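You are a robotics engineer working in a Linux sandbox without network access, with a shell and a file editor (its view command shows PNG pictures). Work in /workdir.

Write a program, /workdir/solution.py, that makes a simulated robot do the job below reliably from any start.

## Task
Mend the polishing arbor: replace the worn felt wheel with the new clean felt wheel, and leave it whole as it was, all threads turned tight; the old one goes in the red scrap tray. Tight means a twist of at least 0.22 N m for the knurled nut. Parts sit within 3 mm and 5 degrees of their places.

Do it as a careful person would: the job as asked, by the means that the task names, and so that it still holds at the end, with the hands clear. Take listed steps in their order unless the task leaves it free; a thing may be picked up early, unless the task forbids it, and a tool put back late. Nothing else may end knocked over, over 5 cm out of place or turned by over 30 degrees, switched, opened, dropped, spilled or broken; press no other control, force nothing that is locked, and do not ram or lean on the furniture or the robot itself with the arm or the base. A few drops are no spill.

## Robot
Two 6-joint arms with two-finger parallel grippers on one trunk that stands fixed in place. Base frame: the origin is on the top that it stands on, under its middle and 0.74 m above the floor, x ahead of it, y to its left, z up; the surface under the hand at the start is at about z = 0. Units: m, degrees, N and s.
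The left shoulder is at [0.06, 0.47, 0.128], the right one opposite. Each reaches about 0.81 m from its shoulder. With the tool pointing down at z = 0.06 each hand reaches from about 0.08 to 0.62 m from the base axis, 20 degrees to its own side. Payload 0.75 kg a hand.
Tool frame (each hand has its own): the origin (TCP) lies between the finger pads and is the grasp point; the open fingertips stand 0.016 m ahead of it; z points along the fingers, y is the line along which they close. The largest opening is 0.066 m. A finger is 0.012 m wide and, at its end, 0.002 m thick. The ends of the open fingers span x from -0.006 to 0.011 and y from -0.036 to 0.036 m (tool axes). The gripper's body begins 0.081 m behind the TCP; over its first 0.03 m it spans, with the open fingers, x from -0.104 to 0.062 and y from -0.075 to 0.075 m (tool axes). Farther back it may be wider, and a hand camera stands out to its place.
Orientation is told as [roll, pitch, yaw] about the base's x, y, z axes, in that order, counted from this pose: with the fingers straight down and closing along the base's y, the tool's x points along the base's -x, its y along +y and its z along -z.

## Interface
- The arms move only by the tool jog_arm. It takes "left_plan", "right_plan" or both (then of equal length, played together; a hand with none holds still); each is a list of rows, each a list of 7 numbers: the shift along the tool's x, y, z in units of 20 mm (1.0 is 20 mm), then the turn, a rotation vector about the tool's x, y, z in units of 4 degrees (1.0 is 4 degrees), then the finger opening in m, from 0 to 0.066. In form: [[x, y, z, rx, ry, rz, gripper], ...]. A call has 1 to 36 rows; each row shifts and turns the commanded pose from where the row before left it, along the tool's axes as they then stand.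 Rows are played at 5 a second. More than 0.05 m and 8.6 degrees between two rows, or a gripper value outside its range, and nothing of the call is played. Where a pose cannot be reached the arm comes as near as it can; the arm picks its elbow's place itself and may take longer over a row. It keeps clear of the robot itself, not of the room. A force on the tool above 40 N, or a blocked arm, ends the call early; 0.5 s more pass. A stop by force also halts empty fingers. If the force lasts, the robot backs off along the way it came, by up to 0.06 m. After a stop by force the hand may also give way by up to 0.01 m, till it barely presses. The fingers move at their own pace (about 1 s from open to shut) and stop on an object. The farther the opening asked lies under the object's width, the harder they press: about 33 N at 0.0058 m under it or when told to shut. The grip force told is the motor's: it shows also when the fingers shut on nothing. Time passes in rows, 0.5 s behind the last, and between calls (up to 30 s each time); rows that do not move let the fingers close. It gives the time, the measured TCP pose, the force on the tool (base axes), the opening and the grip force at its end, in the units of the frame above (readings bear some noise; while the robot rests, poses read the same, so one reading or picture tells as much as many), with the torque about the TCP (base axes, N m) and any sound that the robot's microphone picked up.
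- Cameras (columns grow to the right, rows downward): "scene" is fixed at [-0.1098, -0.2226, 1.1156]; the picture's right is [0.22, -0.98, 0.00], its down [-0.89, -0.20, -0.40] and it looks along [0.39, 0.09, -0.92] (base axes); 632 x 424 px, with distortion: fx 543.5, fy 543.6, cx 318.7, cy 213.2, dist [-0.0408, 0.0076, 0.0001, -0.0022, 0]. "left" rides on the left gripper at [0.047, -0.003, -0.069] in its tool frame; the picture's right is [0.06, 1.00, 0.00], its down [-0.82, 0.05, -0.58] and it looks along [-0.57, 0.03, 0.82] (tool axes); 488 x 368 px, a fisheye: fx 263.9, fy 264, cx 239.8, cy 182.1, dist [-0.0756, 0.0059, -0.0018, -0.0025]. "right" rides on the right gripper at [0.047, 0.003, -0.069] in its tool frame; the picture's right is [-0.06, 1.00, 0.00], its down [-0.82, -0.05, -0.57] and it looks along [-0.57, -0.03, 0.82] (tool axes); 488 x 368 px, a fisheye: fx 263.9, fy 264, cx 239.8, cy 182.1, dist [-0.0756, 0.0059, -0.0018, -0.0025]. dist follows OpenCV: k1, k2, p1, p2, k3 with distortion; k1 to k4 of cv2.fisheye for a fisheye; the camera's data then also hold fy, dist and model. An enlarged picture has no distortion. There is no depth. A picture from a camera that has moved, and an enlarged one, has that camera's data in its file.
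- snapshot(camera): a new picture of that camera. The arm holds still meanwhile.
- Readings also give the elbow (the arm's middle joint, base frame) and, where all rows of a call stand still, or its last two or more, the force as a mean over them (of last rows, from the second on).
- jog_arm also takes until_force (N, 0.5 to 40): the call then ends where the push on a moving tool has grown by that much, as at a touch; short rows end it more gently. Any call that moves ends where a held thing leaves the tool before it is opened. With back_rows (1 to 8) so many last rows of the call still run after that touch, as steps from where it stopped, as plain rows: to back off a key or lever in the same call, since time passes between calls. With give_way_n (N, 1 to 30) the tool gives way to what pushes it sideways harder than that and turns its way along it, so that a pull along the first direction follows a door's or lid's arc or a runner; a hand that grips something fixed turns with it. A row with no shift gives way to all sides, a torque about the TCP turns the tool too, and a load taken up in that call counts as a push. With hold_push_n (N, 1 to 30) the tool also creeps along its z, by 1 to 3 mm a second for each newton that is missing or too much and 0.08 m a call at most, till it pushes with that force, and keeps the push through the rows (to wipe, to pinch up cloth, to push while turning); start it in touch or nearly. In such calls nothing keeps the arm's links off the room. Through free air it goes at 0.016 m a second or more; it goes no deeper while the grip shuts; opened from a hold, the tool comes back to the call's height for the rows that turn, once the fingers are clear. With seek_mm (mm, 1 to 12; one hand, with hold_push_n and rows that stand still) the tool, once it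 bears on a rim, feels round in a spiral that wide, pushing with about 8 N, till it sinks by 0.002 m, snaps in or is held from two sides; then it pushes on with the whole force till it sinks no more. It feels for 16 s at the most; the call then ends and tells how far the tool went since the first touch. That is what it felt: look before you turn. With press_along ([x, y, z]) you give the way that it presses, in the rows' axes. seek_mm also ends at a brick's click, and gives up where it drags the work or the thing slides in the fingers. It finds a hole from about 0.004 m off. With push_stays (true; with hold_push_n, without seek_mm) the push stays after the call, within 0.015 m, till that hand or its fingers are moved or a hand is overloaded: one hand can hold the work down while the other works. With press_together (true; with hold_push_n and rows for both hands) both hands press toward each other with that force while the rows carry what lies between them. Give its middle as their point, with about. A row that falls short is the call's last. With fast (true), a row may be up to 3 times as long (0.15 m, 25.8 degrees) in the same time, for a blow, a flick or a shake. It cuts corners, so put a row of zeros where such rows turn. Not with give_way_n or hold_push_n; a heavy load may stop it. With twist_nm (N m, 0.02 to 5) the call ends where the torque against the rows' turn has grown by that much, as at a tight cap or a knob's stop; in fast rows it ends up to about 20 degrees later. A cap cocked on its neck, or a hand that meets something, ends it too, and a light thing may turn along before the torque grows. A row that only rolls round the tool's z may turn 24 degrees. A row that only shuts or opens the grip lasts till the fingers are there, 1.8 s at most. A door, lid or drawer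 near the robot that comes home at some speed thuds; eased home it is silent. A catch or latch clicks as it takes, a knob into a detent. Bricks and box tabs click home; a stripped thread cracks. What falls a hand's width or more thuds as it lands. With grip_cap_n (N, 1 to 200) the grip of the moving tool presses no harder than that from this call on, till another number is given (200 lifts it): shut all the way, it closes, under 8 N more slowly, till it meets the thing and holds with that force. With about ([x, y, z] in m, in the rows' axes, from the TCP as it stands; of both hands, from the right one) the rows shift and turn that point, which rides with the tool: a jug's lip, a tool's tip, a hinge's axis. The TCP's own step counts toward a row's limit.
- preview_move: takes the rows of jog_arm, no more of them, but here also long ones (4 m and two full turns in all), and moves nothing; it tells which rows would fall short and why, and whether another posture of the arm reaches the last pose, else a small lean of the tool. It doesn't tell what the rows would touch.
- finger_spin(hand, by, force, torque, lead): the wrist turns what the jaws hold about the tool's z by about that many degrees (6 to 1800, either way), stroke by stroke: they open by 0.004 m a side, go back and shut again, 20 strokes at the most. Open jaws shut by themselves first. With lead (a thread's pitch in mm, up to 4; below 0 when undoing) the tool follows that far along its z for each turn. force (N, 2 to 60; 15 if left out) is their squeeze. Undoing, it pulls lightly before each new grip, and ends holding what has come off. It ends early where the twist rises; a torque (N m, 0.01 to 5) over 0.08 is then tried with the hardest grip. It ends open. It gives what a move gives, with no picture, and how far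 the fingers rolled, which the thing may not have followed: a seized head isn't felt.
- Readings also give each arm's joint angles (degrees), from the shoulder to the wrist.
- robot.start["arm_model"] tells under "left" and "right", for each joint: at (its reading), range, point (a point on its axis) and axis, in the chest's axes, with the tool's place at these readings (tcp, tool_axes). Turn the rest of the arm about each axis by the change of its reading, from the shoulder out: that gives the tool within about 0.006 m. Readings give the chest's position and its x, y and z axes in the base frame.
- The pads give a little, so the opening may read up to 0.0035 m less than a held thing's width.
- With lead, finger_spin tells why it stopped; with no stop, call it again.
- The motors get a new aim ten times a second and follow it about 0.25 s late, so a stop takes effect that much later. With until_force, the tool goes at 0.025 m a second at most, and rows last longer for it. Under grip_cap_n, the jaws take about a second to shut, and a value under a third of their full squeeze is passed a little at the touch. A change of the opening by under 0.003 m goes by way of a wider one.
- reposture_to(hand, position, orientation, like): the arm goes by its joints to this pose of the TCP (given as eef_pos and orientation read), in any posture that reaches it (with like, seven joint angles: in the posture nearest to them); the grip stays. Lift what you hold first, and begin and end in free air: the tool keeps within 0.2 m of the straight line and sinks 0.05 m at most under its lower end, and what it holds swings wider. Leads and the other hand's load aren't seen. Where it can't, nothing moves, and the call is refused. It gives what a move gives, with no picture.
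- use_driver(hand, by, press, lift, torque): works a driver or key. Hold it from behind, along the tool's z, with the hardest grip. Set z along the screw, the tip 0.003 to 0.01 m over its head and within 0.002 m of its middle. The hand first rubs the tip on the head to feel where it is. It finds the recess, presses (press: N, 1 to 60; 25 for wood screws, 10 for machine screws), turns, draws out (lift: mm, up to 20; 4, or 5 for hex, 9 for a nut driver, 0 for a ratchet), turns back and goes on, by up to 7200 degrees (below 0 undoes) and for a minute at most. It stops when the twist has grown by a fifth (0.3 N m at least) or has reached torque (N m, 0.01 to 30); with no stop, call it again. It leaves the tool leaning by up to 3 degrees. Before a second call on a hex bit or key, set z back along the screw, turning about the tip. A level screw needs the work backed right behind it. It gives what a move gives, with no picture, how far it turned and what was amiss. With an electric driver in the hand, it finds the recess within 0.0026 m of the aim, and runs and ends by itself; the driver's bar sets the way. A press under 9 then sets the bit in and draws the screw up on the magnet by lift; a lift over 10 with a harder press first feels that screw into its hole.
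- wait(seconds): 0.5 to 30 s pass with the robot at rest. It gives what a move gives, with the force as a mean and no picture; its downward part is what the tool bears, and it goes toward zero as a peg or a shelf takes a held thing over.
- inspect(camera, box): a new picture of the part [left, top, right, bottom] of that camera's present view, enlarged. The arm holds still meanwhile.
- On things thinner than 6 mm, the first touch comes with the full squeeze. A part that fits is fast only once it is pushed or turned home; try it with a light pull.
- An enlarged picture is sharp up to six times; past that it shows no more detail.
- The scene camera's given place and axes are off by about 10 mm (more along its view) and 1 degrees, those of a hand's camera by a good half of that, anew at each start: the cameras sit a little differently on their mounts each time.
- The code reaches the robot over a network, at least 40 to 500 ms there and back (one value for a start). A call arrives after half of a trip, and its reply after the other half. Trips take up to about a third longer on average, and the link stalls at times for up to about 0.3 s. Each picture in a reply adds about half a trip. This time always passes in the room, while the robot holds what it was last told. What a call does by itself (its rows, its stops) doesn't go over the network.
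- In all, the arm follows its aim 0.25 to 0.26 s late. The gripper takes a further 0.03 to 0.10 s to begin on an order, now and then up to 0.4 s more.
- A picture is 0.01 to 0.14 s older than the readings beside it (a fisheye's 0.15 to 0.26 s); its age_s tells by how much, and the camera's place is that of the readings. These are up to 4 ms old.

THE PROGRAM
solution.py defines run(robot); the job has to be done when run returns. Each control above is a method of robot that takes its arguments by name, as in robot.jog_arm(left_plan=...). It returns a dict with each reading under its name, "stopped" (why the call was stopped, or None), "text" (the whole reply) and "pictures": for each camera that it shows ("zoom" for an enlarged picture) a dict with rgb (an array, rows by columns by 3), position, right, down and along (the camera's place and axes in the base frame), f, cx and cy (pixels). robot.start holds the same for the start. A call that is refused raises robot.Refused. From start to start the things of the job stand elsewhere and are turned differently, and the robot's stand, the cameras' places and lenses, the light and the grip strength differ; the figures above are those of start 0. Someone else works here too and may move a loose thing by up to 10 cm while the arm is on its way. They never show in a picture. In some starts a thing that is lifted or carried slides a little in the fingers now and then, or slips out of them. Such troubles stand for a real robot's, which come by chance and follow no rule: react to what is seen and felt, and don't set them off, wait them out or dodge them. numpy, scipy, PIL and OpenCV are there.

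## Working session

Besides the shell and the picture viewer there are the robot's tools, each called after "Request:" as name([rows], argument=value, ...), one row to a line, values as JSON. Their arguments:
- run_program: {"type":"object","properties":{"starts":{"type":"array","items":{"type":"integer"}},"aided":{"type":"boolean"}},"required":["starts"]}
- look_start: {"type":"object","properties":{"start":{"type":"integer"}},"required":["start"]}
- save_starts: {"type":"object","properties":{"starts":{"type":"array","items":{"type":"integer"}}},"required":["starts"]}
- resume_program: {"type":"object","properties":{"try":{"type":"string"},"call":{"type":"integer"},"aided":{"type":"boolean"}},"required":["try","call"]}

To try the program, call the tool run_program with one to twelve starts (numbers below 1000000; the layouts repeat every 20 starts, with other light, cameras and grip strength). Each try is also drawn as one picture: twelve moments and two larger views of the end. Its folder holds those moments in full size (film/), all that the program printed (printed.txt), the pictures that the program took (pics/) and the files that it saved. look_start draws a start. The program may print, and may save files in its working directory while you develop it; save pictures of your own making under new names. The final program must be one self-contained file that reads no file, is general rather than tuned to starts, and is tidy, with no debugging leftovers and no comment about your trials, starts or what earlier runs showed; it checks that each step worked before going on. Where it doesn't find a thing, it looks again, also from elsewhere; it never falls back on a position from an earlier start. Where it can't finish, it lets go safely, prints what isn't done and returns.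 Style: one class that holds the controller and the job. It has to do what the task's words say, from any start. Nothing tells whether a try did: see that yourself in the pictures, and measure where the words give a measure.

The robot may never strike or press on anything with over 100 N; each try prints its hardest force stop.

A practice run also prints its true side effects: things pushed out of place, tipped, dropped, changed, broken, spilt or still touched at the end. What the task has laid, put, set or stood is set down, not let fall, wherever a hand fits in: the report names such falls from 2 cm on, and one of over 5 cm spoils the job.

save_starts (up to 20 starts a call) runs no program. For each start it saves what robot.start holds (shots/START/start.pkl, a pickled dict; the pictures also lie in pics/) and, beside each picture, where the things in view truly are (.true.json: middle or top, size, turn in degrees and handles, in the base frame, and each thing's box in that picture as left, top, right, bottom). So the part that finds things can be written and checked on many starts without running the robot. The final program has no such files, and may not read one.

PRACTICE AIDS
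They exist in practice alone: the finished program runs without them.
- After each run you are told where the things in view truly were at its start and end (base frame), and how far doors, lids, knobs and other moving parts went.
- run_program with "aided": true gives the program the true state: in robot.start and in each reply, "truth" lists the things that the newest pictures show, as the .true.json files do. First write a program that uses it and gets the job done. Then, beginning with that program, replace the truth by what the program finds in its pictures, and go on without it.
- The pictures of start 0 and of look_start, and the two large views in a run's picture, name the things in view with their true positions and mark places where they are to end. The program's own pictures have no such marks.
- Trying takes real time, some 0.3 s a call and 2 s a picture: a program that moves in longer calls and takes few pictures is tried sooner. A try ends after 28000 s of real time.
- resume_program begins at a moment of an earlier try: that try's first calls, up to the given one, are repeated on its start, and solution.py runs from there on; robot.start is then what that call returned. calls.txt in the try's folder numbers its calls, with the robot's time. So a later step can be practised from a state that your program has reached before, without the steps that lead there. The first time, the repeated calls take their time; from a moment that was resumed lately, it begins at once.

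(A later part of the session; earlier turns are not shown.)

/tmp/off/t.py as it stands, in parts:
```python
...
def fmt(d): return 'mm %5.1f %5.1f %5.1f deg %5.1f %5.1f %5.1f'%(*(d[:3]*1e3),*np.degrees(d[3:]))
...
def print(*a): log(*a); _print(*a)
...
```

```bash
cd /workdir; cat dev/dbg.py; cat dev/e15.py; cat dev/mk.sh dev/final.sh dev/off.sh; cat dev/ed.py; ls runs | tail -15
```

```text
import pickle, os, sys, types
_m=types.ModuleType('arb'); sys.modules['arb']=_m
for _c in (Thing,Outline): _c.__module__='arb'; setattr(_m,_c.__name__,_c)
np.set_printoptions(precision=4,suppress=True,linewidth=170)
_LOG=[]
def log(*a):
    with open('log.txt','a') as f: _print(*a,file=f)
def say(*a): log(*a); print(*a)
_fit=fit; _N=[0]; _LAST={}
def draw(view,shape,T,col=(0,255,0)):
    if not hasattr(view,'dbg'): view.dbg=np.ascontiguousarray(np.clip(view.image,0,255).astype(np.uint8)[...,::-1])
    for part in shape:
        if part.weight:
            for u in project(view,apply(T,trace(view,part,T)[0]))[::2]:
                if 0<=u[0]<view.dbg.shape[1]-1 and 0<=u[1]<view.dbg.shape[0]-1: view.dbg[int(u[1]+.5),int(u[0]+.5)]=col
    cv2.imwrite(f'v{view.n:03d}_{view.name}.png',view.dbg)
def fit(view,shape,guess,*a,**k):
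    r=_fit(view,shape,guess,*a,**k)
    with open('fits.pkl','ab') as f: pickle.dump((view.n,[p._replace(points=p.points.astype(np.float32)) for p in shape],guess,a,k,r.pose,r.score),f)
    draw(view,shape,r.pose,(0,255,0) if r.score>.6 else (0,0,255))
    log(f'   fit v{view.n}',f'{r.score:.2f}',' '.join(f'{k}:{v:.2f}' for k,v in r.scores.items() if v),'fill %.2f'%r.fill,'moved',fmt(difference(r.pose,guess)))
    return r
def fmt(d): return 'mm %5.1f %5.1f %5.1f deg %5.1f %5.1f %5.1f'%(*(d[:3]*1e3),*np.degrees(d[3:]))
class Spy:
    def __init__(s,r): s._r=r; s.start=r.start; s.Refused=r.Refused; s.n=0; s.job=None
    def __getattr__(s,k):
        f=getattr(s._r,k)
        def g(**a):
            r=f(**a); s.n+=1
            if k not in ('inspect','wait'):
                h=a.get('hand') or ('left' if 'left_plan' in a else 'right')
                o={x:y for x,y in a.items() if 'plan' not in x and x!='hand'}
                extra=[l for l in r['text'].split('\n') if not l.startswith(('time','left_','right_','chest','left joints','right joints','truth'))and not(l.startswith('stops so far'))]
                if h+'_eef_pos' in r and (s.job is None or extra or o or len(a.get(h+'_plan',[]))!=1): log(f"#{s.n} {r['time']:.0f}s {k[:6]} {h[0]} {len(a.get(h+'_plan',[]))}",o or '',np.array(r[h+'_eef_pos'])*1e3,r[h+'_orientation'],'F',r[h+'_contact_force'],'M',r[h+'_wrist_torque'][2],'g',r[h+'_finger_gap'],r[h+'_grip_force'],' | '.join(extra))
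            return r
        return g
class Dev(ArborJob):
    def __init__(s,robot,state=None):
        spy=Spy(robot)
        if state:
            d=pickle.load(open(state,'rb')); spy.n=d.pop('_n'); s.upturned=False; s.knocks=0; s.__dict__.update(d); s.robot=spy
            if 'gains' in d: s.woods={k:WOOD/v for k,v in d['gains'].items()}
            if not hasattr(s.bench,'glare'): s.bench.glare=np.zeros_like(s.bench.hidden)
            if 'left_eef_pos' in robot.start:
                old=s.now;s.now=robot.start
                for h in HANDS:
                    if norm(np.array(old[h+'_eef_pos'])-s.now[h+'_eef_pos'])>0.001 or abs(old[h+'_orientation'][2]-s.now[h+'_orientation'][2])>1: s.resync(h)
        else: super().__init__(spy)
        spy.job=s
    def resync(self, hand):
        J = self.forward(hand, self.joints(hand))[1]
        self.arms[hand].command = nudged(self.reading(hand), J @ self.arms[hand].sag)
    def note(s,name,T):
        super().note(name,T)
        if T is not None: log('NOTE',name,(T[:3,3]*1e3).round(1),'tilt %.1f yaw %.1f'%(np.degrees(tilt_of(T)),np.degrees(yaw_of(T[:3,:3]))),'stack' if name in s.stack else '','UPTURNED' if name=='nut' and s.upturned else '')
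    def recover(s):
        log('RECOVER'); s.save('recover%d'%s.robot.n); super().recover()
    def attempt(s,step,*a):
        log('STEP',step.__name__); super().attempt(step,*a); a or s.save(step.__name__)
    def save(s,tag):
        d={k:v for k,v in s.__dict__.items() if k!='robot'}; d['now']={k:v for k,v in s.now.items() if k!='pictures'}; d['_n']=s.robot.n
        pickle.dump(d,open(f'state_{tag}.pkl','wb')); log('== saved',tag,'at call',s.robot.n)
    def look(s,name,*a,**k):
        b=s.reading(name) if name in HANDS and not s.at_rest else None
        v=super().look(name,*a,**k); v.n=s.robot.n
        if b is not None: log('CREEP',fmt(difference(s.reading(name),b)))
        d=dict(v.__dict__); d['image']=v.image.astype(np.float16); d.pop('colours');d.pop('patches')
        if name in HANDS: d['tool']=s.tool(name); d['gap']=s.gap(name)
        pickle.dump(d,open(f'v{v.n:03d}.pkl','wb')); draw(v,[],None)
        return v
    def check_hold(s,h):
        old=s.arms[h].held; r=super().check_hold(h); log('HOLD',r,s.arms[h].load,fmt(difference(s.arms[h].held,old)),'pos',(s.arms[h].held[:3,3]*1e3).round(1)); return r
    def lower(s,h,goal,*a,**k):
        s._low=[]; 
        try: r=super().lower(h,goal,*a,**k)
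        finally: log('LOWER',s.arms[h].load,' '.join('%.1f/%.0f(%.1f,%.1f)'%((z-goal[2,3])*1e3,f,*((goal[:3,:3].T@np.r_[p-goal[:2,3],0])[:2]*1e3)) for z,f,p in s._low[-24:])); s._low=None
        return r
    def move(s,h,*a,**k):
        r=super().move(h,*a,**k)
        if getattr(s,'_low',None) is not None: s._low.append((s.tool(h)[2,3],s.now[h+'_contact_force'][2],s.tool(h)[:2,3]))
        return r
    def twist(s,h):
        t=super().twist(h); log('TWIST %.2f roll %.0f'%(t,np.degrees(s.wrist_roll(h)))); return t
    def lifts_off(s,h):
        z=s.tool(h)[2,3]; s._low=[]; r=super().lifts_off(h); log('PULL',r,' '.join('%.1f/%.0f'%((a-z)*1e3,f) for a,f,_ in s._low)); s._low=None; return r

def loadview(f):
    v=SimpleNamespace(**pickle.load(open(f,'rb'))); v.image=v.image.astype(np.float32); v.__dict__.setdefault('glare',np.zeros_like(v.hidden)); return prepare(v)

_print=print
def print(*a): log(*a); _print(*a)
def say(*a): print(*a)
class Drop(Dev):
    budget={'nut':3,'worn wheel':0,'clean wheel':0}
    def setup(s):
        s.rng=np.random.default_rng(int(abs(s.now['left_eef_pos'][0]*1e4)+abs(s.lenses['scene']['position'][0])*1e7)); s.left=dict(s.budget); s.truth={}
    def look(s,name,*a,**k):
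        r=s.robot._r; keep=r.inspect
        class R:
            def __getattr__(_,k): return getattr(r,k)
            def inspect(_,**a):
                x=keep(**a); s.truth=x.get('truth') or s.truth; return x
        s.robot._r=R()
        try: return super().look(name,*a,**k)
        finally: s.robot._r=r
    def note(s,name,T):
        super().note(name,T)
        if T is not None and name not in s.stack: log('   TRUTH',str([t for t in (s.truth if isinstance(s.truth,list) else s.truth.items()) if name.split()[0] in str(t).lower()[:60]])[:260])
    def travel(s,hand,goal):
        arm=s.arms[hand]
        if arm.held is not None and arm.load not in s.places and s.left[arm.load]>0 and not getattr(s,'busy',0) and s.rng.random()<0.6:
            here=s.tool(hand); arbor=s.places['arbor'][:3,3]
            ends=sorted((here,goal),key=lambda T:norm((T[:3,3]-arbor)[:2]))
            d=(ends[1]-ends[0])[:3,3]; L=norm(d[:2])+1e-6
            t=min(1,s.rng.choice([s.rng.uniform(0.01,0.05),s.rng.uniform(0.04,0.12),s.rng.uniform(0,L)])/L)
            p=ends[0][:3,3]+t*d; p[2]=CLEAR
            a=s.rng.uniform(0,2*np.pi); tilt=rad(s.rng.choice([0,10,25]))
            T=pose(p,turn(tilt*np.array([np.cos(a),np.sin(a),0]))@s.facing(hand,p,min(tilt_of(here[:3,:3]@DOWN),rad(20))))
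            super().travel(hand,T)
            s.left[arm.load]-=1
            print('INJECT',arm.load,'at',((p-arbor)*1e3).round(),'tilt %.0f'%np.degrees(tilt))
            arm.held=None; s.grip(hand,0.056); s.grip(hand,0)
            raise Setback('dropped on purpose')
        super().travel(hand,goal)
    def attempt(s,step,*a): 
        log('STEP',step.__name__); ArborJob.attempt(s,step,*(a or (14,))); a or s.save(step.__name__)
def run(robot):
    s=Drop(robot); s.setup(); s.run()
#!/bin/bash
cd /workdir/dev; cat p1_head.py p2_ctrl.py $(ls p3_job.py 2>/dev/null) dbg.py $1 > ../solution.py; python3 -m py_compile ../solution.py
#!/bin/bash
cd /workdir/dev; (cat p1_head.py p2_ctrl.py p3_job.py; printf 'def run(robot):\n    ArborJob(robot).run()\n') > ../solution.py; python3 -m py_compile ../solution.py
#!/bin/bash
# offline test: off.sh script.py
mkdir -p /tmp/off; rm -f /tmp/off/*; cd /workdir/dev; cat p1_head.py p2_ctrl.py $(ls p3_job.py 2>/dev/null) dbg.py $1 > /tmp/off/t.py; cd /tmp/off; python3 t.py
def sub(p,pairs):
    s=open(p).read()
    for a,b in pairs:
        assert s.count(a)==1,(s.count(a),a)
        s=s.replace(a,b)
    open(p,'w').write(s)
def between(p,a,b):
    s=open(p).read(); i=s.index(a); return s[i:s.index(b,i)] if b else s[i:]
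P1,P2,P3=('/workdir/dev/'+x for x in ('p1_head.py','p2_ctrl.py','p3_job.py'))
050_start355
050_start356
050_start358
050_start359
051_start0
052_start342
052_start345
052_start355
052_start362
052_start365
052_start366
052_start371
052_start375
052_start376
052_start379
```

```bash
cd /workdir; grep -v '^   fit\|CREEP' runs/052_start376/log.txt | cut -c1-260 | tail -45; ls runs/052_start376 | grep -v '^v' | head -30
```

```text
NOTE nut [ 265.4 -223.    13.8] tilt 35.0 yaw 128.8  
   TRUTH [{'name': 'knurled nut', 'centre': [0.265, -0.223, 0.02], 'size': [0.042, 0.042, 0.017], 'yaw': -120.0, 'tilt': 35, 'foot_top_z': [0.0, 0.04]}]
#341 643s jog_ar r 7  [ 317.6 -200.7  192.2] [20.6, -23.4, -14.8] F [0.4, 0.3, -4.3] M 0.08 g 0.0658 0.0 
#342 646s jog_ar r 8  [ 286.8 -221.1  186.5] [8.4, -16.3, -24.7] F [-2.7, -5.4, -2.8] M 0.06 g 0.0658 0.0 
#343 648s jog_ar r 8  [ 283.8 -199.6   57.8] [7.3, -14.2, -21.9] F [-0.1, 1.6, 5.1] M -0.07 g 0.0658 0.1 
NOTE nut [ 265.6 -223.    13.5] tilt 34.1 yaw 128.9  
   TRUTH [{'name': 'knurled nut', 'centre': [0.265, -0.223, 0.02], 'size': [0.042, 0.042, 0.017], 'yaw': -121.0, 'tilt': 33, 'foot_top_z': [0.0, 0.039]}]
#346 654s jog_ar r 9  [ 296.4 -192.1  190.5] [15.4, -16.9, -20.6] F [0.5, 1.1, -4.3] M 0.08 g 0.0658 0.0 
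#347 657s jog_ar r 5  [ 281.3 -218.5  187. ] [6.1, -13.0, -28.2] F [-2.2, -5.1, -2.5] M 0.06 g 0.0658 0.0 
#348 659s jog_ar r 9  [ 283.  -190.5   39.4] [6.6, -12.5, -24.7] F [-4.5, -7.1, 33.8] M -0.19 g 0.0658 0.2 
Setback: the hand was stopped on its way.
RECOVER
== saved recover348 at call 348
#349 661s jog_ar r 3  [ 283.2 -190.    39.4] [6.8, -12.6, -24.5] F [-5.2, -5.6, 34.4] M -0.2 g 0.0658 0.0 
#350 664s jog_ar r 9  [ 283.2 -177.   189.9] [12.5, -13.9, -23.7] F [0.5, 1.3, -4.4] M 0.06 g 0.0658 0.0 
#351 666s jog_ar r 3  [ 279.7 -213.1  190.6] [6.8, -15.3, -29.6] F [3.5, 4.5, 0.0] M 0.03 g 0.0658 0.0 
#352 668s jog_ar r 5  [ 276.6 -201.3   99.8] [5.5, -15.0, -27.3] F [0.6, 0.2, 4.1] M -0.09 g 0.0658 0.0 
NOTE nut [ 272.7 -216.2    9. ] tilt 48.6 yaw 131.9  
   TRUTH [{'name': 'knurled nut', 'centre': [0.269, -0.212, 0.013], 'size': [0.042, 0.042, 0.017], 'yaw': -121.0, 'tilt': 0, 'foot_top_z': [0.004, 0.021]}]
Setback: the nut has to be taken another way.
RECOVER
== saved recover354 at call 354
#355 674s jog_ar r 3  [ 276.2 -201.4   98.8] [5.3, -15.0, -27.2] F [-0.2, -0.8, 2.9] M -0.08 g 0.0658 0.0 
#356 676s jog_ar r 6  [ 278.7 -196.4  187.9] [9.7, -15.0, -27.2] F [0.7, 1.5, -4.6] M 0.1 g 0.0658 0.0 
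#357 678s jog_ar r 8  [ 266.  -198.1  203.7] [30.5, -42.7, -56.8] F [0.6, 0.0, 2.0] M 0.14 g 0.0658 0.1 
#358 681s jog_ar r 10  [ 275.2 -186.   101.6] [29.3, -44.7, -55.4] F [-0.8, -6.3, -0.6] M 0.19 g 0.0658 0.0 
#365 697s jog_ar r 9  [ 277.  -174.3  199.5] [50.4, -33.3, -66.9] F [-0.1, 1.1, -4.8] M 0.26 g 0.0658 0.1 
#366 700s jog_ar r 13  [ 273.5 -202.2  193.9] [21.9, -43.8, -54.0] F [-1.2, -5.3, -2.6] M 0.21 g 0.0658 0.1 
#367 703s jog_ar r 7  [ 281.4 -195.5  136.5] [21.3, -45.2, -54.5] F [-1.9, -6.9, -0.6] M 0.2 g 0.0658 0.0 
NOTE nut [ 259.4 -214.4    1.5] tilt 2.6 yaw 59.7  
   TRUTH [{'name': 'knurled nut', 'centre': [0.269, -0.212, 0.013], 'size': [0.042, 0.042, 0.017], 'yaw': -121.0, 'tilt': 0, 'foot_top_z': [0.004, 0.021]}]
#374 719s jog_ar r 6  [ 294.9 -183.8  190.1] [37.5, -38.4, -67.5] F [0.9, 2.8, -4.4] M 0.18 g 0.0658 0.2 
#375 722s jog_ar r 10  [ 266.9 -206.3  188.4] [11.4, -45.7, -48.5] F [-0.1, -5.8, -1.5] M 0.15 g 0.0658 0.1 
#376 725s jog_ar r 9  [ 280.5 -189.3   46.4] [15.0, -49.2, -51.9] F [-1.5, -0.5, 1.9] M -0.12 g 0.0658 0.2 
#384 743s jog_ar r 10  [ 282.  -190.2  184.9] [28.6, -46.0, -65.1] F [0.3, 1.5, -4.5] M 0.22 g 0.0658 0.0 
#385 746s jog_ar r 8  [ 263.7 -215.6  185. ] [4.1, -45.7, -45.0] F [-1.3, -6.0, -1.7] M 0.15 g 0.0658 0.1 
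#386 748s jog_ar r 6  [ 272.1 -201.1   90.8] [7.4, -48.3, -48.0] F [-0.6, 1.3, 3.0] M -0.19 g 0.0658 0.0 
#395 774s jog_ar r 8  [ 270.7 -204.   183.3] [13.9, -47.2, -55.5] F [1.4, 0.7, -4.6] M 0.19 g 0.0658 0.1 
Stopped: row 7 steps farther than a row can; nothing moved. Not done: put on the nut and tighten it.
STEP recover
RECOVER
== saved recover395 at call 395
STEP <lambda>
STEP <lambda>
While clearing the hands: row 25 steps farther than a row can; nothing moved.
calls.txt
film
film.png
fits.pkl
log.txt
pics
printed.txt
solution.py
state_mount_clean_wheel.pkl
state_recover101.pkl
state_recover131.pkl
state_recover269.pkl
state_recover326.pkl
state_recover348.pkl
state_recover354.pkl
state_recover395.pkl
state_remove_nut.pkl
state_scrap_worn_wheel.pkl
state_survey.pkl
```

```bash
cd /workdir; grep 'INJECT\|Setback\|NOTE tray\|STEP\|RECOVER\|NOTE nut' runs/052_start355/log.txt | grep -v stack | cut -c1-200 | head -120; ls runs/052_start355 | grep -v '^v' | head -30
```

```text
STEP survey
NOTE tray [ 211.6 -258.2    0. ] tilt 0.0 yaw 86.3  
STEP remove_nut
INJECT nut at [-68. -70. 190.] tilt 25
Setback: dropped on purpose.
RECOVER
NOTE nut [ 228.3 -146.3   -8.9] tilt 1.6 yaw -12.0  UPTURNED
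NOTE nut [ 221.1 -146.1   -2.8] tilt 1.4 yaw -12.0  UPTURNED
NOTE nut [ 220.7 -146.    -2.2] tilt 1.4 yaw -11.3  UPTURNED
NOTE nut [ 220.2 -146.1   -0.9] tilt 0.9 yaw -11.6  UPTURNED
INJECT nut at [ -36. -129.  190.] tilt 25
Setback: dropped on purpose.
RECOVER
NOTE nut [ 238.6 -199.6   -9.9] tilt 1.7 yaw -18.5  UPTURNED
NOTE nut [ 239.3 -192.3   -0.3] tilt 1.1 yaw -19.3  UPTURNED
NOTE nut [ 238.5 -192.2    0.1] tilt 1.1 yaw -19.1  UPTURNED
NOTE nut [ 238.2 -191.9    0.7] tilt 1.0 yaw -16.9  UPTURNED
INJECT nut at [ -74. -170.  190.] tilt 25
Setback: dropped on purpose.
RECOVER
NOTE nut [ 117.3 -180.3    2.3] tilt 1.0 yaw -3.4  UPTURNED
NOTE nut [ 115.8 -191.5   -3.7] tilt 4.9 yaw 1.1  UPTURNED
NOTE nut [ 115.7 -194.4   -1.1] tilt 0.8 yaw 1.0  UPTURNED
NOTE nut [ 115.1 -193.7    0.4] tilt 1.3 yaw 2.2  UPTURNED
NOTE nut [  39.8 -200.2    0.3] tilt 0.2 yaw -52.1  UPTURNED
NOTE nut [  40.7 -197.8   -0.9] tilt 1.7 yaw -53.7  UPTURNED
STEP scrap_worn_wheel
NOTE tray [ 228.3 -342.9   -6.9] tilt 0.7 yaw -177.4  
NOTE tray [ 228.  -313.5    8.5] tilt 2.1 yaw -177.6  
NOTE tray [ 227.1 -313.3    2.6] tilt 7.1 yaw -179.4  
STEP mount_clean_wheel
STEP fit_nut
NOTE nut [  41.  -196.9   -1.3] tilt 1.8 yaw -53.9  UPTURNED
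NOTE nut [  40.1 -199.1   -0.2] tilt 1.7 yaw -54.5  UPTURNED
NOTE nut [  39.2 -200.9    0.6] tilt 1.9 yaw -51.6  UPTURNED
NOTE nut [  -0.3 -210.     0.4] tilt 0.3 yaw -43.2  UPTURNED
NOTE nut [   0.2 -207.1   -0.9] tilt 2.5 yaw -43.6  UPTURNED
NOTE nut [  -5.6 -199.4    3.2] tilt 3.9 yaw -41.2  UPTURNED
NOTE nut [  -4.6 -201.2    2.7] tilt 4.0 yaw -42.8  UPTURNED
NOTE nut [  -4.6 -202.9    3.1] tilt 4.0 yaw -43.8  UPTURNED
NOTE nut [  32.3 -177.5   -0.7] tilt 2.4 yaw -43.6  
NOTE nut [  32.9 -179.    -0.4] tilt 1.3 yaw -42.4  
NOTE nut [  31.8 -181.1    0.3] tilt 1.5 yaw -41.5  
NOTE nut [  31.4 -182.5    1.3] tilt 2.0 yaw -42.5  
STEP recover
RECOVER
STEP <lambda>
STEP <lambda>
calls.txt
film
film.png
fits.pkl
log.txt
pics
printed.txt
solution.py
state_fit_nut.pkl
state_mount_clean_wheel.pkl
state_recover125.pkl
state_recover153.pkl
state_recover501.pkl
state_recover94.pkl
state_remove_nut.pkl
state_scrap_worn_wheel.pkl
state_survey.pkl
```

```bash
cd /workdir; cat > dev/t70.py <<'EOF'
import glob,re
for f in sorted(glob.glob('/workdir/runs/052_start376/state_*.pkl'),key=lambda f:pickle.load(open(f,'rb'))['_n']):
    d=pickle.load(open(f,'rb')); a=d['arms']['right']
    print(f.split('/')[-1],d['_n'],'sag',np.degrees(a.sag).round(1),'err',fmt(a.error),'q',d['now']['right_joint angles'])
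EOF
dev/off.sh t70.py; grep -v '^   fit\|CREEP\|TRUTH' runs/052_start376/log.txt | cut -c1-200 | sed -n '/recover269/,/recover348/p'
```

```text
state_survey.pkl 15 sag [ 0.2 -0.1 -0.1 -0.2  0.   0.2] err mm   0.0   0.0   2.3 deg  -0.7   0.5  -1.3 q [61.9, 23.8, 0.0, 58.9, -0.3, 91.5, 0.2]
state_recover101.pkl 101 sag [-0.1 -0.3 -0.2  0.3  0.  -0.4] err mm  -0.8   1.0   2.5 deg  -0.8   0.3  -1.2 q [88.2, -4.2, 0.0, 105.9, -21.1, 90.5, 14.7]
state_remove_nut.pkl 108 sag [-0.1 -0.5 -0.1  0.2 -0.  -0.5] err mm  -0.8   1.0   2.5 deg  -0.8   0.3  -1.2 q [88.3, -5.0, 0.0, 99.2, -21.3, 97.7, 11.9]
state_recover131.pkl 131 sag [-0.1 -0.6  0.   0.2 -0.2 -0.5] err mm  -0.4   1.1   1.9 deg  -0.7   0.6  -1.1 q [61.4, 25.1, 0.0, 62.2, -0.2, 85.5, -1.2]
state_scrap_worn_wheel.pkl 168 sag [ 0.1  0.3 -0.5 -0.7  0.1  0.3] err mm  -0.4   1.1   1.9 deg  -0.7   0.6  -1.1 q [40.6, -3.8, 0.0, 122.5, 0.3, 53.4, -1.8]
state_mount_clean_wheel.pkl 238 sag [ 0.4  0.4 -0.8 -0.9  0.3  0.5] err mm  -0.4   1.1   1.9 deg  -0.7   0.6  -1.1 q [12.6, -19.9, 0.0, 107.9, 0.8, 90.7, -2.1]
state_recover269.pkl 269 sag [ 0.   0.  -0.4  0.1 -0.  -0.1] err mm  -0.3   0.4   2.6 deg  -0.8   0.4  -1.3 q [65.4, 51.8, 0.0, 19.3, -12.2, 124.8, -20.2]
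state_recover326.pkl 326 sag [  9.7  -4.1   1.6 -14.9  -1.3  20.5] err mm  -0.3   0.4   2.6 deg  -0.8   0.4  -1.3 q [48.4, -4.0, 0.0, 105.8, 5.4, 75.5, -19.6]
state_recover348.pkl 348 sag [11.7  2.4 -5.7 -7.   6.9 27.5] err mm  -0.3   0.4   2.6 deg  -0.8   0.4  -1.3 q [57.8, 6.2, 0.0, 122.2, -16.4, 44.3, 92.8]
state_recover354.pkl 354 sag [10.7  3.2 -6.6 -4.4 10.  26. ] err mm  -0.3   0.4   2.6 deg  -0.8   0.4  -1.3 q [59.5, -1.3, 0.0, 118.6, -17.4, 57.4, 94.8]
state_recover395.pkl 395 sag [  5.1  10.5 -15.9   7.1  21.4  13.7] err mm  -0.3   0.4   2.6 deg  -0.8   0.4  -1.3 q [75.7, 5.3, 0.0, 105.5, -43.9, 92.1, 132.7]
== saved recover269 at call 269
#270 473s jog_ar r 4  [297.2 -38.9 163.5] [-5.9, 14.8, 96.0] F [6.2, 16.5, 2.2] M -0.05 g 0.0002 24.4 
#271 475s jog_ar r 3  [297.  -39.  163.4] [-6.1, 14.8, 96.2] F [2.6, 4.4, -2.3] M 0.08 g 0.0662 0.1 
#272 478s jog_ar r 8  [295.9 -48.6 183.5] [-7.0, 12.1, 113.6] F [0.3, 1.6, -4.9] M 0.05 g 0.0662 0.1 
#284 506s jog_ar r 5  [300.5 -59.5 199.4] [-8.0, 10.3, 129.6] F [1.1, 1.6, -4.1] M 0.03 g 0.0662 0.0 
NOTE nut [ 308.6 -148.7    1.5] tilt 16.2 yaw 4.4  
#292 521s jog_ar r 3  [300.8 -60.1 204.2] [-8.4, 10.1, 129.4] F [1.3, 3.8, -1.7] M 0.01 g 0.0662 0.0 
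#293 525s jog_ar r 14  [ 341.2 -152.8  172.8] [1.2, -25.7, 99.4] F [8.1, 6.2, 0.4] M 0.15 g 0.0662 0.0 
#294 527s jog_ar r 7  [ 336.3 -146.    73.8] [-0.3, -25.6, 100.8] F [3.1, 1.5, 2.3] M 0.15 g 0.0662 0.0 
NOTE nut [ 310.3 -161.4   11. ] tilt 36.9 yaw 63.2  
#303 549s jog_ar r 9  [ 354.6 -138.6  168.6] [-1.7, -27.8, 117.8] F [1.1, 0.2, -4.6] M -0.15 g 0.0662 0.1 
#304 552s jog_ar r 10  [ 333.3 -159.4  175.3] [-2.9, -26.2, 101.3] F [6.5, 5.9, 1.4] M 0.11 g 0.0662 0.0 
#305 555s jog_ar r 9  [ 324.1 -147.5   50.2] [-3.2, -25.9, 103.3] F [0.9, 1.1, 3.8] M 0.16 g 0.0662 0.1 
NOTE nut [ 309.2 -162.2   10. ] tilt 37.1 yaw 63.5  
#308 561s jog_ar r 10  [ 327.3 -148.3  176.1] [-7.5, -26.5, 122.0] F [0.3, 1.7, -4.8] M -0.14 g 0.0662 0.0 
#309 564s jog_ar r 10  [ 319.1 -162.7  184.6] [-6.3, -26.3, 102.8] F [7.3, 4.6, 1.1] M 0.1 g 0.0662 0.0 
#310 567s jog_ar r 11  [ 310.2 -139.7   31.6] [-6.1, -26.2, 106.9] F [0.5, -0.2, 4.1] M 0.17 g 0.0662 0.1 
NOTE nut [ 309.1 -163.1   10.7] tilt 37.2 yaw 62.3  
#313 573s jog_ar r 9  [ 305.7 -141.2   32.2] [-6.7, -26.3, 107.5] F [6.2, 4.9, -3.0] M 0.18 g 0.0662 0.1 
#314 576s jog_ar r 9  [ 305.9 -144.3   33.7] [-7.4, -25.9, 107.3] F [6.5, 5.5, -3.1] M 0.22 g 0.0662 0.2 
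#315 579s jog_ar r 9  [ 306.  -145.8   31.8] [-7.9, -25.5, 107.2] F [5.8, 6.0, -2.3] M 0.18 g 0.0662 0.0 
#316 582s jog_ar r 9  [ 306.8 -148.3   31.4] [-7.8, -24.9, 106.8] F [6.0, 4.4, -3.9] M 0.1 g 0.0662 0.0 
#317 584s jog_ar r 9  [ 307.  -148.6   31.7] [-8.2, -24.7, 107.2] F [5.1, 5.3, -2.9] M 0.06 g 0.0662 0.1 
#318 587s jog_ar r 9  [ 306.7 -151.2   30.9] [-8.1, -24.0, 107.1] F [3.9, 4.2, -1.0] M 0.16 g 0.0662 0.1 
#319 590s jog_ar r 9  [ 307.8 -151.9   31. ] [-8.5, -23.5, 106.9] F [4.6, 2.6, 0.3] M 0.17 g 0.0662 0.0 
#320 593s jog_ar r 9  [ 309.  -153.8   29.8] [-8.8, -22.9, 106.3] F [2.8, 2.3, 1.9] M 0.18 g 0.0662 0.0 
#321 595s jog_ar r 3  [ 308.8 -153.8   29.7] [-8.6, -22.9, 106.1] F [-1.1, -0.9, 0.4] M -0.05 g 0.0386 32.4 
#322 598s jog_ar r 14  [ 316.5 -167.4   88.2] [-9.0, -20.8, 102.9] F [1.0, 1.8, -7.1] M -0.09 g 0.0382 31.5 
#323 601s jog_ar r 9  [ 334.9 -182.8  174. ] [-17.5, -16.1, 116.7] F [2.0, 1.8, -6.3] M -0.07 g 0.0382 31.3 
#324 606s jog_ar r 16  [ 273.5 -202.1  171.1] [4.1, -4.3, 66.8] F [5.6, 7.0, 0.1] M 0.01 g 0.0382 31.1 
INJECT nut at [ -50. -140.  190.] tilt 25
#325 607s jog_ar r 3  [ 273.3 -202.3  171.3] [4.1, -4.3, 66.5] F [3.8, 5.7, 1.1] M 0.03 g 0.0562 0.1 
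#326 610s jog_ar r 3  [ 273.2 -202.4  171.4] [4.1, -4.3, 66.5] F [3.3, 3.8, -1.3] M -0.07 g 0.0 26.6 
Setback: dropped on purpose.
RECOVER
== saved recover326 at call 326
#327 611s jog_ar r 3  [ 310.1 -218.6  164.2] [-8.0, -6.6, 76.6] F [6.1, 6.5, 2.3] M -0.07 g 0.0 26.0 
#328 614s jog_ar r 3  [ 310.3 -219.   164.1] [-8.3, -6.9, 76.8] F [4.8, 5.7, 0.8] M -0.02 g 0.0658 0.1 
#329 616s jog_ar r 7  [ 350.2 -222.1  204.9] [-19.9, -11.1, 87.1] F [0.7, 1.3, -4.4] M 0.06 g 0.0658 0.1 
NOTE nut [ 266.5 -224.4   10.2] tilt 35.4 yaw 130.5  
#336 629s jog_ar r 3  [ 350.6 -221.8  208.2] [-20.1, -11.5, 87.1] F [2.2, 1.2, -2.3] M 0.03 g 0.0658 0.0 
#337 635s jog_ar r 25  [ 304.3 -233.5  190. ] [11.2, -19.0, -23.2] F [4.5, 4.2, 1.3] M 0.01 g 0.0658 0.1 
#338 638s jog_ar r 8  [ 294.5 -212.9   98.1] [10.2, -17.8, -19.3] F [-0.1, -0.2, 1.0] M 0.08 g 0.0658 0.1 
NOTE nut [ 265.4 -223.    13.8] tilt 35.0 yaw 128.8  
#341 643s jog_ar r 7  [ 317.6 -200.7  192.2] [20.6, -23.4, -14.8] F [0.4, 0.3, -4.3] M 0.08 g 0.0658 0.0 
#342 646s jog_ar r 8  [ 286.8 -221.1  186.5] [8.4, -16.3, -24.7] F [-2.7, -5.4, -2.8] M 0.06 g 0.0658 0.0 
#343 648s jog_ar r 8  [ 283.8 -199.6   57.8] [7.3, -14.2, -21.9] F [-0.1, 1.6, 5.1] M -0.07 g 0.0658 0.1 
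NOTE nut [ 265.6 -223.    13.5] tilt 34.1 yaw 128.9  
#346 654s jog_ar r 9  [ 296.4 -192.1  190.5] [15.4, -16.9, -20.6] F [0.5, 1.1, -4.3] M 0.08 g 0.0658 0.0 
#347 657s jog_ar r 5  [ 281.3 -218.5  187. ] [6.1, -13.0, -28.2] F [-2.2, -5.1, -2.5] M 0.06 g 0.0658 0.0 
#348 659s jog_ar r 9  [ 283.  -190.5   39.4] [6.6, -12.5, -24.7] F [-4.5, -7.1, 33.8] M -0.19 g 0.0658 0.2 
Setback: the hand was stopped on its way.
RECOVER
== saved recover348 at call 348
```

```bash
cd /workdir; grep -v '^   fit\|CREEP' runs/052_start355/log.txt | cut -c1-220 | sed -n '/recover125/,/recover501/p' | awk 'NR<=60'; cat runs/052_start355/printed.txt | tail -5
```

```text
== saved recover125 at call 125
#127 194s jog_ar r 3  [ 172.7 -155.   185.1] [18.3, -7.6, 66.9] F [0.6, -0.8, -2.0] M 0.03 g 0.0659 0.1 
#128 196s jog_ar r 5  [ 171.6 -154.6  225.4] [18.7, -7.7, 67.0] F [0.1, 0.9, -3.3] M -0.08 g 0.0659 0.1 
NOTE nut [ 238.6 -199.6   -9.9] tilt 1.7 yaw -18.5  UPTURNED
   TRUTH [{'name': 'knurled nut', 'centre': [0.235, -0.195, 0.009], 'size': [0.042, 0.042, 0.017], 'yaw': -71.0, 'tilt': 180, 'foot_top_z': [0.0, 0.017]}]
#133 202s jog_ar r 3  [ 172.1 -154.4  226.9] [18.6, -7.8, 67.0] F [1.0, 1.8, -3.8] M -0.06 g 0.0659 0.1 
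#134 204s jog_ar r 8  [ 238.5 -199.9  187.4] [-5.0, 2.0, 87.3] F [3.8, 7.5, 2.4] M -0.03 g 0.0659 0.0 
#135 206s jog_ar r 6  [ 238.7 -199.5   76.8] [-5.4, 2.1, 87.5] F [1.2, 0.2, 3.4] M -0.04 g 0.0659 0.0 
NOTE nut [ 239.3 -192.3   -0.3] tilt 1.1 yaw -19.3  UPTURNED
   TRUTH [{'name': 'knurled nut', 'centre': [0.235, -0.195, 0.009], 'size': [0.042, 0.042, 0.017], 'yaw': -71.0, 'tilt': 180, 'foot_top_z': [0.0, 0.017]}]
#138 209s jog_ar r 2  [ 238.6 -191.2   46.2] [-4.2, 1.7, 87.6] F [-0.1, 0.8, 2.9] M -0.02 g 0.0659 0.1 
NOTE nut [ 238.5 -192.2    0.1] tilt 1.1 yaw -19.1  UPTURNED
   TRUTH [{'name': 'knurled nut', 'centre': [0.235, -0.195, 0.009], 'size': [0.042, 0.042, 0.017], 'yaw': -71.0, 'tilt': 180, 'foot_top_z': [0.0, 0.017]}]
#141 213s jog_ar r 2  [ 238.9 -191.3   16.7] [-3.8, 1.6, 87.8] F [-0.6, 1.3, 3.0] M -0.02 g 0.0659 0.1 
NOTE nut [ 238.2 -191.9    0.7] tilt 1.0 yaw -16.9  UPTURNED
   TRUTH [{'name': 'knurled nut', 'centre': [0.235, -0.195, 0.009], 'size': [0.042, 0.042, 0.017], 'yaw': -71.0, 'tilt': 180, 'foot_top_z': [0.0, 0.017]}]
#148 220s jog_ar r 3  [ 238.3 -191.6   16.4] [-4.0, 1.5, 87.7] F [3.5, 6.2, -0.1] M -0.01 g 0.0414 32.9 
#149 223s jog_ar r 11  [ 236.4 -192.6   83.9] [-3.6, 1.8, 88.1] F [0.6, 0.9, -6.8] M 0.05 g 0.0414 32.8 
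#150 225s jog_ar r 6  [ 234.3 -192.9  183. ] [-3.3, 1.9, 88.4] F [1.4, 0.3, -6.6] M 0.01 g 0.0414 33.0 
#151 227s jog_ar r 7  [ 135.6 -195.9  186.6] [-23.7, -18.2, 80.8] F [1.1, 6.3, -0.7] M 0.08 g 0.0406 31.8 
INJECT nut at [ -74. -170.  190.] tilt 25
#152 228s jog_ar r 3  [ 135.6 -196.2  187. ] [-23.7, -18.3, 80.8] F [1.2, 4.9, -0.7] M 0.01 g 0.056 0.2 heard: thud
#153 230s jog_ar r 3  [ 135.6 -196.5  187.7] [-23.7, -18.4, 80.8] F [-0.6, 5.7, 1.4] M -0.03 g 0.0001 23.4 
Setback: dropped on purpose.
RECOVER
== saved recover153 at call 153
#155 233s jog_ar r 3  [ 136.  -197.4  187.7] [-23.9, -18.2, 80.7] F [-0.1, 0.6, -1.0] M -0.06 g 0.0661 0.1 
#156 235s jog_ar r 5  [ 135.4 -198.6  228.2] [-24.2, -18.2, 80.7] F [0.5, 0.4, -4.2] M 0.1 g 0.0661 0.0 
NOTE nut [ 117.3 -180.3    2.3] tilt 1.0 yaw -3.4  UPTURNED
   TRUTH [{'name': 'knurled nut', 'centre': [0.111, -0.198, 0.009], 'size': [0.042, 0.042, 0.017], 'yaw': 58.0, 'tilt': 180, 'foot_top_z': [0.0, 0.017]}]
#161 240s jog_ar r 3  [ 135.4 -198.4  229.4] [-24.1, -18.3, 80.7] F [0.7, 3.0, -3.1] M 0.1 g 0.0661 0.0 
#162 244s jog_ar r 16  [ 117.2 -180.4  185.5] [-2.4, 3.6, 150.0] F [0.5, -6.2, -3.4] M 0.01 g 0.0661 0.1 
#163 246s jog_ar r 6  [ 117.2 -179.7   89.9] [-2.3, 3.8, 149.9] F [0.0, 0.8, 3.9] M -0.06 g 0.0661 0.1 
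NOTE nut [ 115.8 -191.5   -3.7] tilt 4.9 yaw 1.1  UPTURNED
   TRUTH [{'name': 'knurled nut', 'centre': [0.111, -0.198, 0.009], 'size': [0.042, 0.042, 0.017], 'yaw': 58.0, 'tilt': 180, 'foot_top_z': [0.0, 0.017]}]
#166 249s jog_ar r 3  [ 117.9 -192.2   43.5] [-1.2, -0.6, 150.0] F [-0.7, 0.4, 3.6] M -0.01 g 0.0661 0.1 
NOTE nut [ 115.7 -194.4   -1.1] tilt 0.8 yaw 1.0  UPTURNED
   TRUTH [{'name': 'knurled nut', 'centre': [0.111, -0.198, 0.009], 'size': [0.042, 0.042, 0.017], 'yaw': 58.0, 'tilt': 180, 'foot_top_z': [0.0, 0.017]}]
#169 253s jog_ar r 2  [ 115.7 -194.9   15.5] [-1.6, 3.4, 149.9] F [0.8, 1.6, 2.9] M -0.08 g 0.0661 0.1 
NOTE nut [ 115.1 -193.7    0.4] tilt 1.3 yaw 2.2  UPTURNED
   TRUTH [{'name': 'knurled nut', 'centre': [0.111, -0.198, 0.009], 'size': [0.042, 0.042, 0.017], 'yaw': 58.0, 'tilt': 180, 'foot_top_z': [0.0, 0.017]}]
#175 259s jog_ar r 3  [ 114.1 -195.3   16.1] [-1.6, 3.0, 149.9] F [0.3, 0.9, -0.8] M -0.01 g 0.0417 32.6 
#176 262s jog_ar r 11  [ 113.1 -195.9   83.9] [-1.3, 3.0, 150.0] F [1.1, 0.8, -6.5] M 0.03 g 0.0417 32.9 
#177 264s jog_ar r 6  [ 110.7 -196.7  183. ] [-1.0, 3.0, 150.1] F [1.4, 1.0, -6.8] M 0.02 g 0.0417 32.3 
#178 267s jog_ar r 12  [  39.1 -200.3  184.1] [-4.5, 1.8, 95.8] F [1.4, -5.8, -4.7] M 0.02 g 0.0417 33.3 
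#179 269s jog_ar r 6  [  39.5 -199.2   88.2] [-4.3, 1.3, 95.5] F [-0.3, 0.8, 3.1] M -0.02 g 0.0417 33.1 
HOLD True nut mm   0.1   0.4   0.1 deg  -0.1   0.1  -0.0 pos [ 1.  -0.1 20.1]
#183 273s jog_ar r 3  [  40.9 -199.    31.9] [-4.4, 1.3, 95.2] F [0.2, 1.3, 3.0] M -0.04 g 0.0417 33.3 
LOWER nut 13.1/2(-1.2,-0.6) 9.9/2(-0.1,-0.8) 6.9/1(0.8,-0.1) 4.6/3(0.2,0.3) 1.6/1(0.6,0.1) 0.3/13(0.2,0.2)
NOTE nut [  39.8 -200.2    0.3] tilt 0.2 yaw -52.1  UPTURNED
   TRUTH [{'name': 'knurled nut', 'centre': [0.033, -0.206, 0.081], 'size': [0.042, 0.042, 0.017], 'yaw': 5.0, 'tilt': 178, 'foot_top_z': [0.072, 0.09]}]
#191 281s jog_ar r 3  [  40.3 -200.3   16.1] [-4.4, 1.4, 95.6] F [-0.3, 3.9, -0.3] M -0.02 g 0.0662 0.1 
#192 282s jog_ar r 5  [  40.  -201.5   53.9] [-4.3, 1.5, 95.5] F [-0.2, 1.3, -5.8] M 0.02 g 0.0662 0.1 
NOTE nut [  40.7 -197.8   -0.9] tilt 1.7 yaw -53.7  UPTURNED
   TRUTH [{'name': 'knurled nut', 'centre': [0.035, -0.206, 0.009], 'size': [0.042, 0.042, 0.017], 'yaw': 4.0, 'tilt': 180, 'foot_top_z': [0.0, 0.017]}]
== saved remove_nut at call 194
STEP scrap_worn_wheel
#195 287s jog_ar r 7  [  37.8 -202.2  184.7] [-4.1, 1.6, 95.8] F [0.1, 0.0, -4.1] M 0.01 g 0.0662 0.2 
#196 290s jog_ar r 12  [210.2 -26.1 188.8] [-4.5, -0.5, 73.1] F [-3.5, -9.8, -4.9] M 0.03 g 0.0662 0.0 
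#199 293s jog_ar r 2  [209.8 -23.7 146.5] [-4.4, -0.1, 72.0] F [0.5, 0.9, 3.4] M 0.01 g 0.0662 0.0 
INJECT nut at [ -36. -129.  190.] tilt 25
Setback: dropped on purpose.
INJECT nut at [ -74. -170.  190.] tilt 25
Setback: dropped on purpose.
Done: the clean wheel is on, its nut is tight, and the worn wheel is in the tray.
```

```bash
cd /workdir; grep -v '^   fit\|CREEP\|TRUTH' runs/052_start376/log.txt | cut -c1-300 | sed -n '/saved mount_clean_wheel/,/recover269/p'; sed -n '262,274p' runs/052_start376/calls.txt | cut -c1-900
```

```text
== saved mount_clean_wheel at call 238
STEP fit_nut
#239 410s jog_ar r 3  [ 311.3 -410.9  240.9] [0.7, -1.4, 14.7] F [0.2, -0.2, 0.1] M -0.01 g 0.0659 0.0 
#240 412s jog_ar l 2  [301.1 -33.3 186.3] [0.1, -21.5, -34.9] F [-3.9, 11.0, -5.3] M 0.0 g 0.066 0.0 
#241 417s jog_ar l 20  [313.1 399.5 245.7] [-1.8, -1.7, -15.8] F [2.9, -0.6, -1.5] M -0.03 g 0.066 0.1 
#242 420s jog_ar r 14  [ 127.  -186.3  191.5] [-2.8, 1.0, 78.1] F [0.2, -0.7, 3.1] M -0.07 g 0.0659 0.2 
#243 423s jog_ar r 6  [ 125.8 -185.4   85.6] [-2.1, 1.2, 78.2] F [0.4, 0.1, 3.9] M 0.0 g 0.0659 0.0 
NOTE nut [ 129.5 -183.5   -1.8] tilt 0.7 yaw -9.9  
#246 427s jog_ar r 2  [ 129.9 -182.8   47. ] [-0.3, -0.1, 77.6] F [0.3, 0.8, 3.6] M 0.05 g 0.0659 0.1 
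NOTE nut [ 130.8 -183.2   -1.1] tilt 0.2 yaw -10.3  
#249 432s jog_ar r 2  [ 132.  -182.4   16.5] [-0.5, -0.6, 77.0] F [0.5, 0.9, 2.9] M -0.03 g 0.0659 0.1 
NOTE nut [ 131.1 -184.    -0.6] tilt 0.3 yaw -10.9  
#258 444s jog_ar r 3  [ 132.6 -184.2   18.1] [-0.2, -0.7, 76.7] F [-0.2, -0.5, -0.9] M 0.01 g 0.0409 32.7 
#259 447s jog_ar r 11  [ 130.6 -185.7   84.8] [0.1, -0.2, 77.4] F [0.6, 1.0, -7.2] M 0.01 g 0.0409 32.8 
#260 449s jog_ar r 6  [ 129.2 -187.2  186.2] [0.2, 0.1, 77.5] F [0.4, 2.2, -6.0] M 0.0 g 0.0409 33.0 
#261 452s jog_ar r 11  [304.2 -29.9 186. ] [0.3, -0.4, 62.5] F [-3.8, -6.1, -1.6] M 0.01 g 0.0409 32.3 
#265 459s jog_ar r 7  [302.9 -25.9 180.9] [-0.6, 1.0, -155.2] F [0.2, 0.2, -3.4] M 0.0 g 0.0409 32.7 
#267 467s jog_ar r 28  [298.1 -30.7 164.6] [-5.5, 20.4, 79.4] F [6.1, 14.1, -1.2] M 0.05 g 0.0409 32.9 
INJECT nut at [  1.  -0. 190.] tilt 25
#268 469s jog_ar r 3  [298.7 -32.2 167. ] [-5.4, 20.3, 79.2] F [6.2, 14.0, 0.0] M 0.05 g 0.0562 0.0 heard: thud
#269 471s jog_ar r 3  [299.6 -29.4 175.2] [-5.9, 18.4, 79.0] F [-3.8, -10.9, -6.6] M 0.42 g 0.0002 24.2 
Setback: dropped on purpose.
RECOVER
== saved recover269 at call 269
262 453.6 s jog_arm
263 455.1 s wait
264 455.6 s inspect
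265 459.0 s jog_arm
266 460.1 s jog_arm
267 466.9 s jog_arm
268 468.7 s jog_arm
269 471.1 s jog_arm
270 472.9 s jog_arm
271 475.3 s jog_arm
272 478.0 s jog_arm
273 479.4 s wait
274 479.9 s inspect
```

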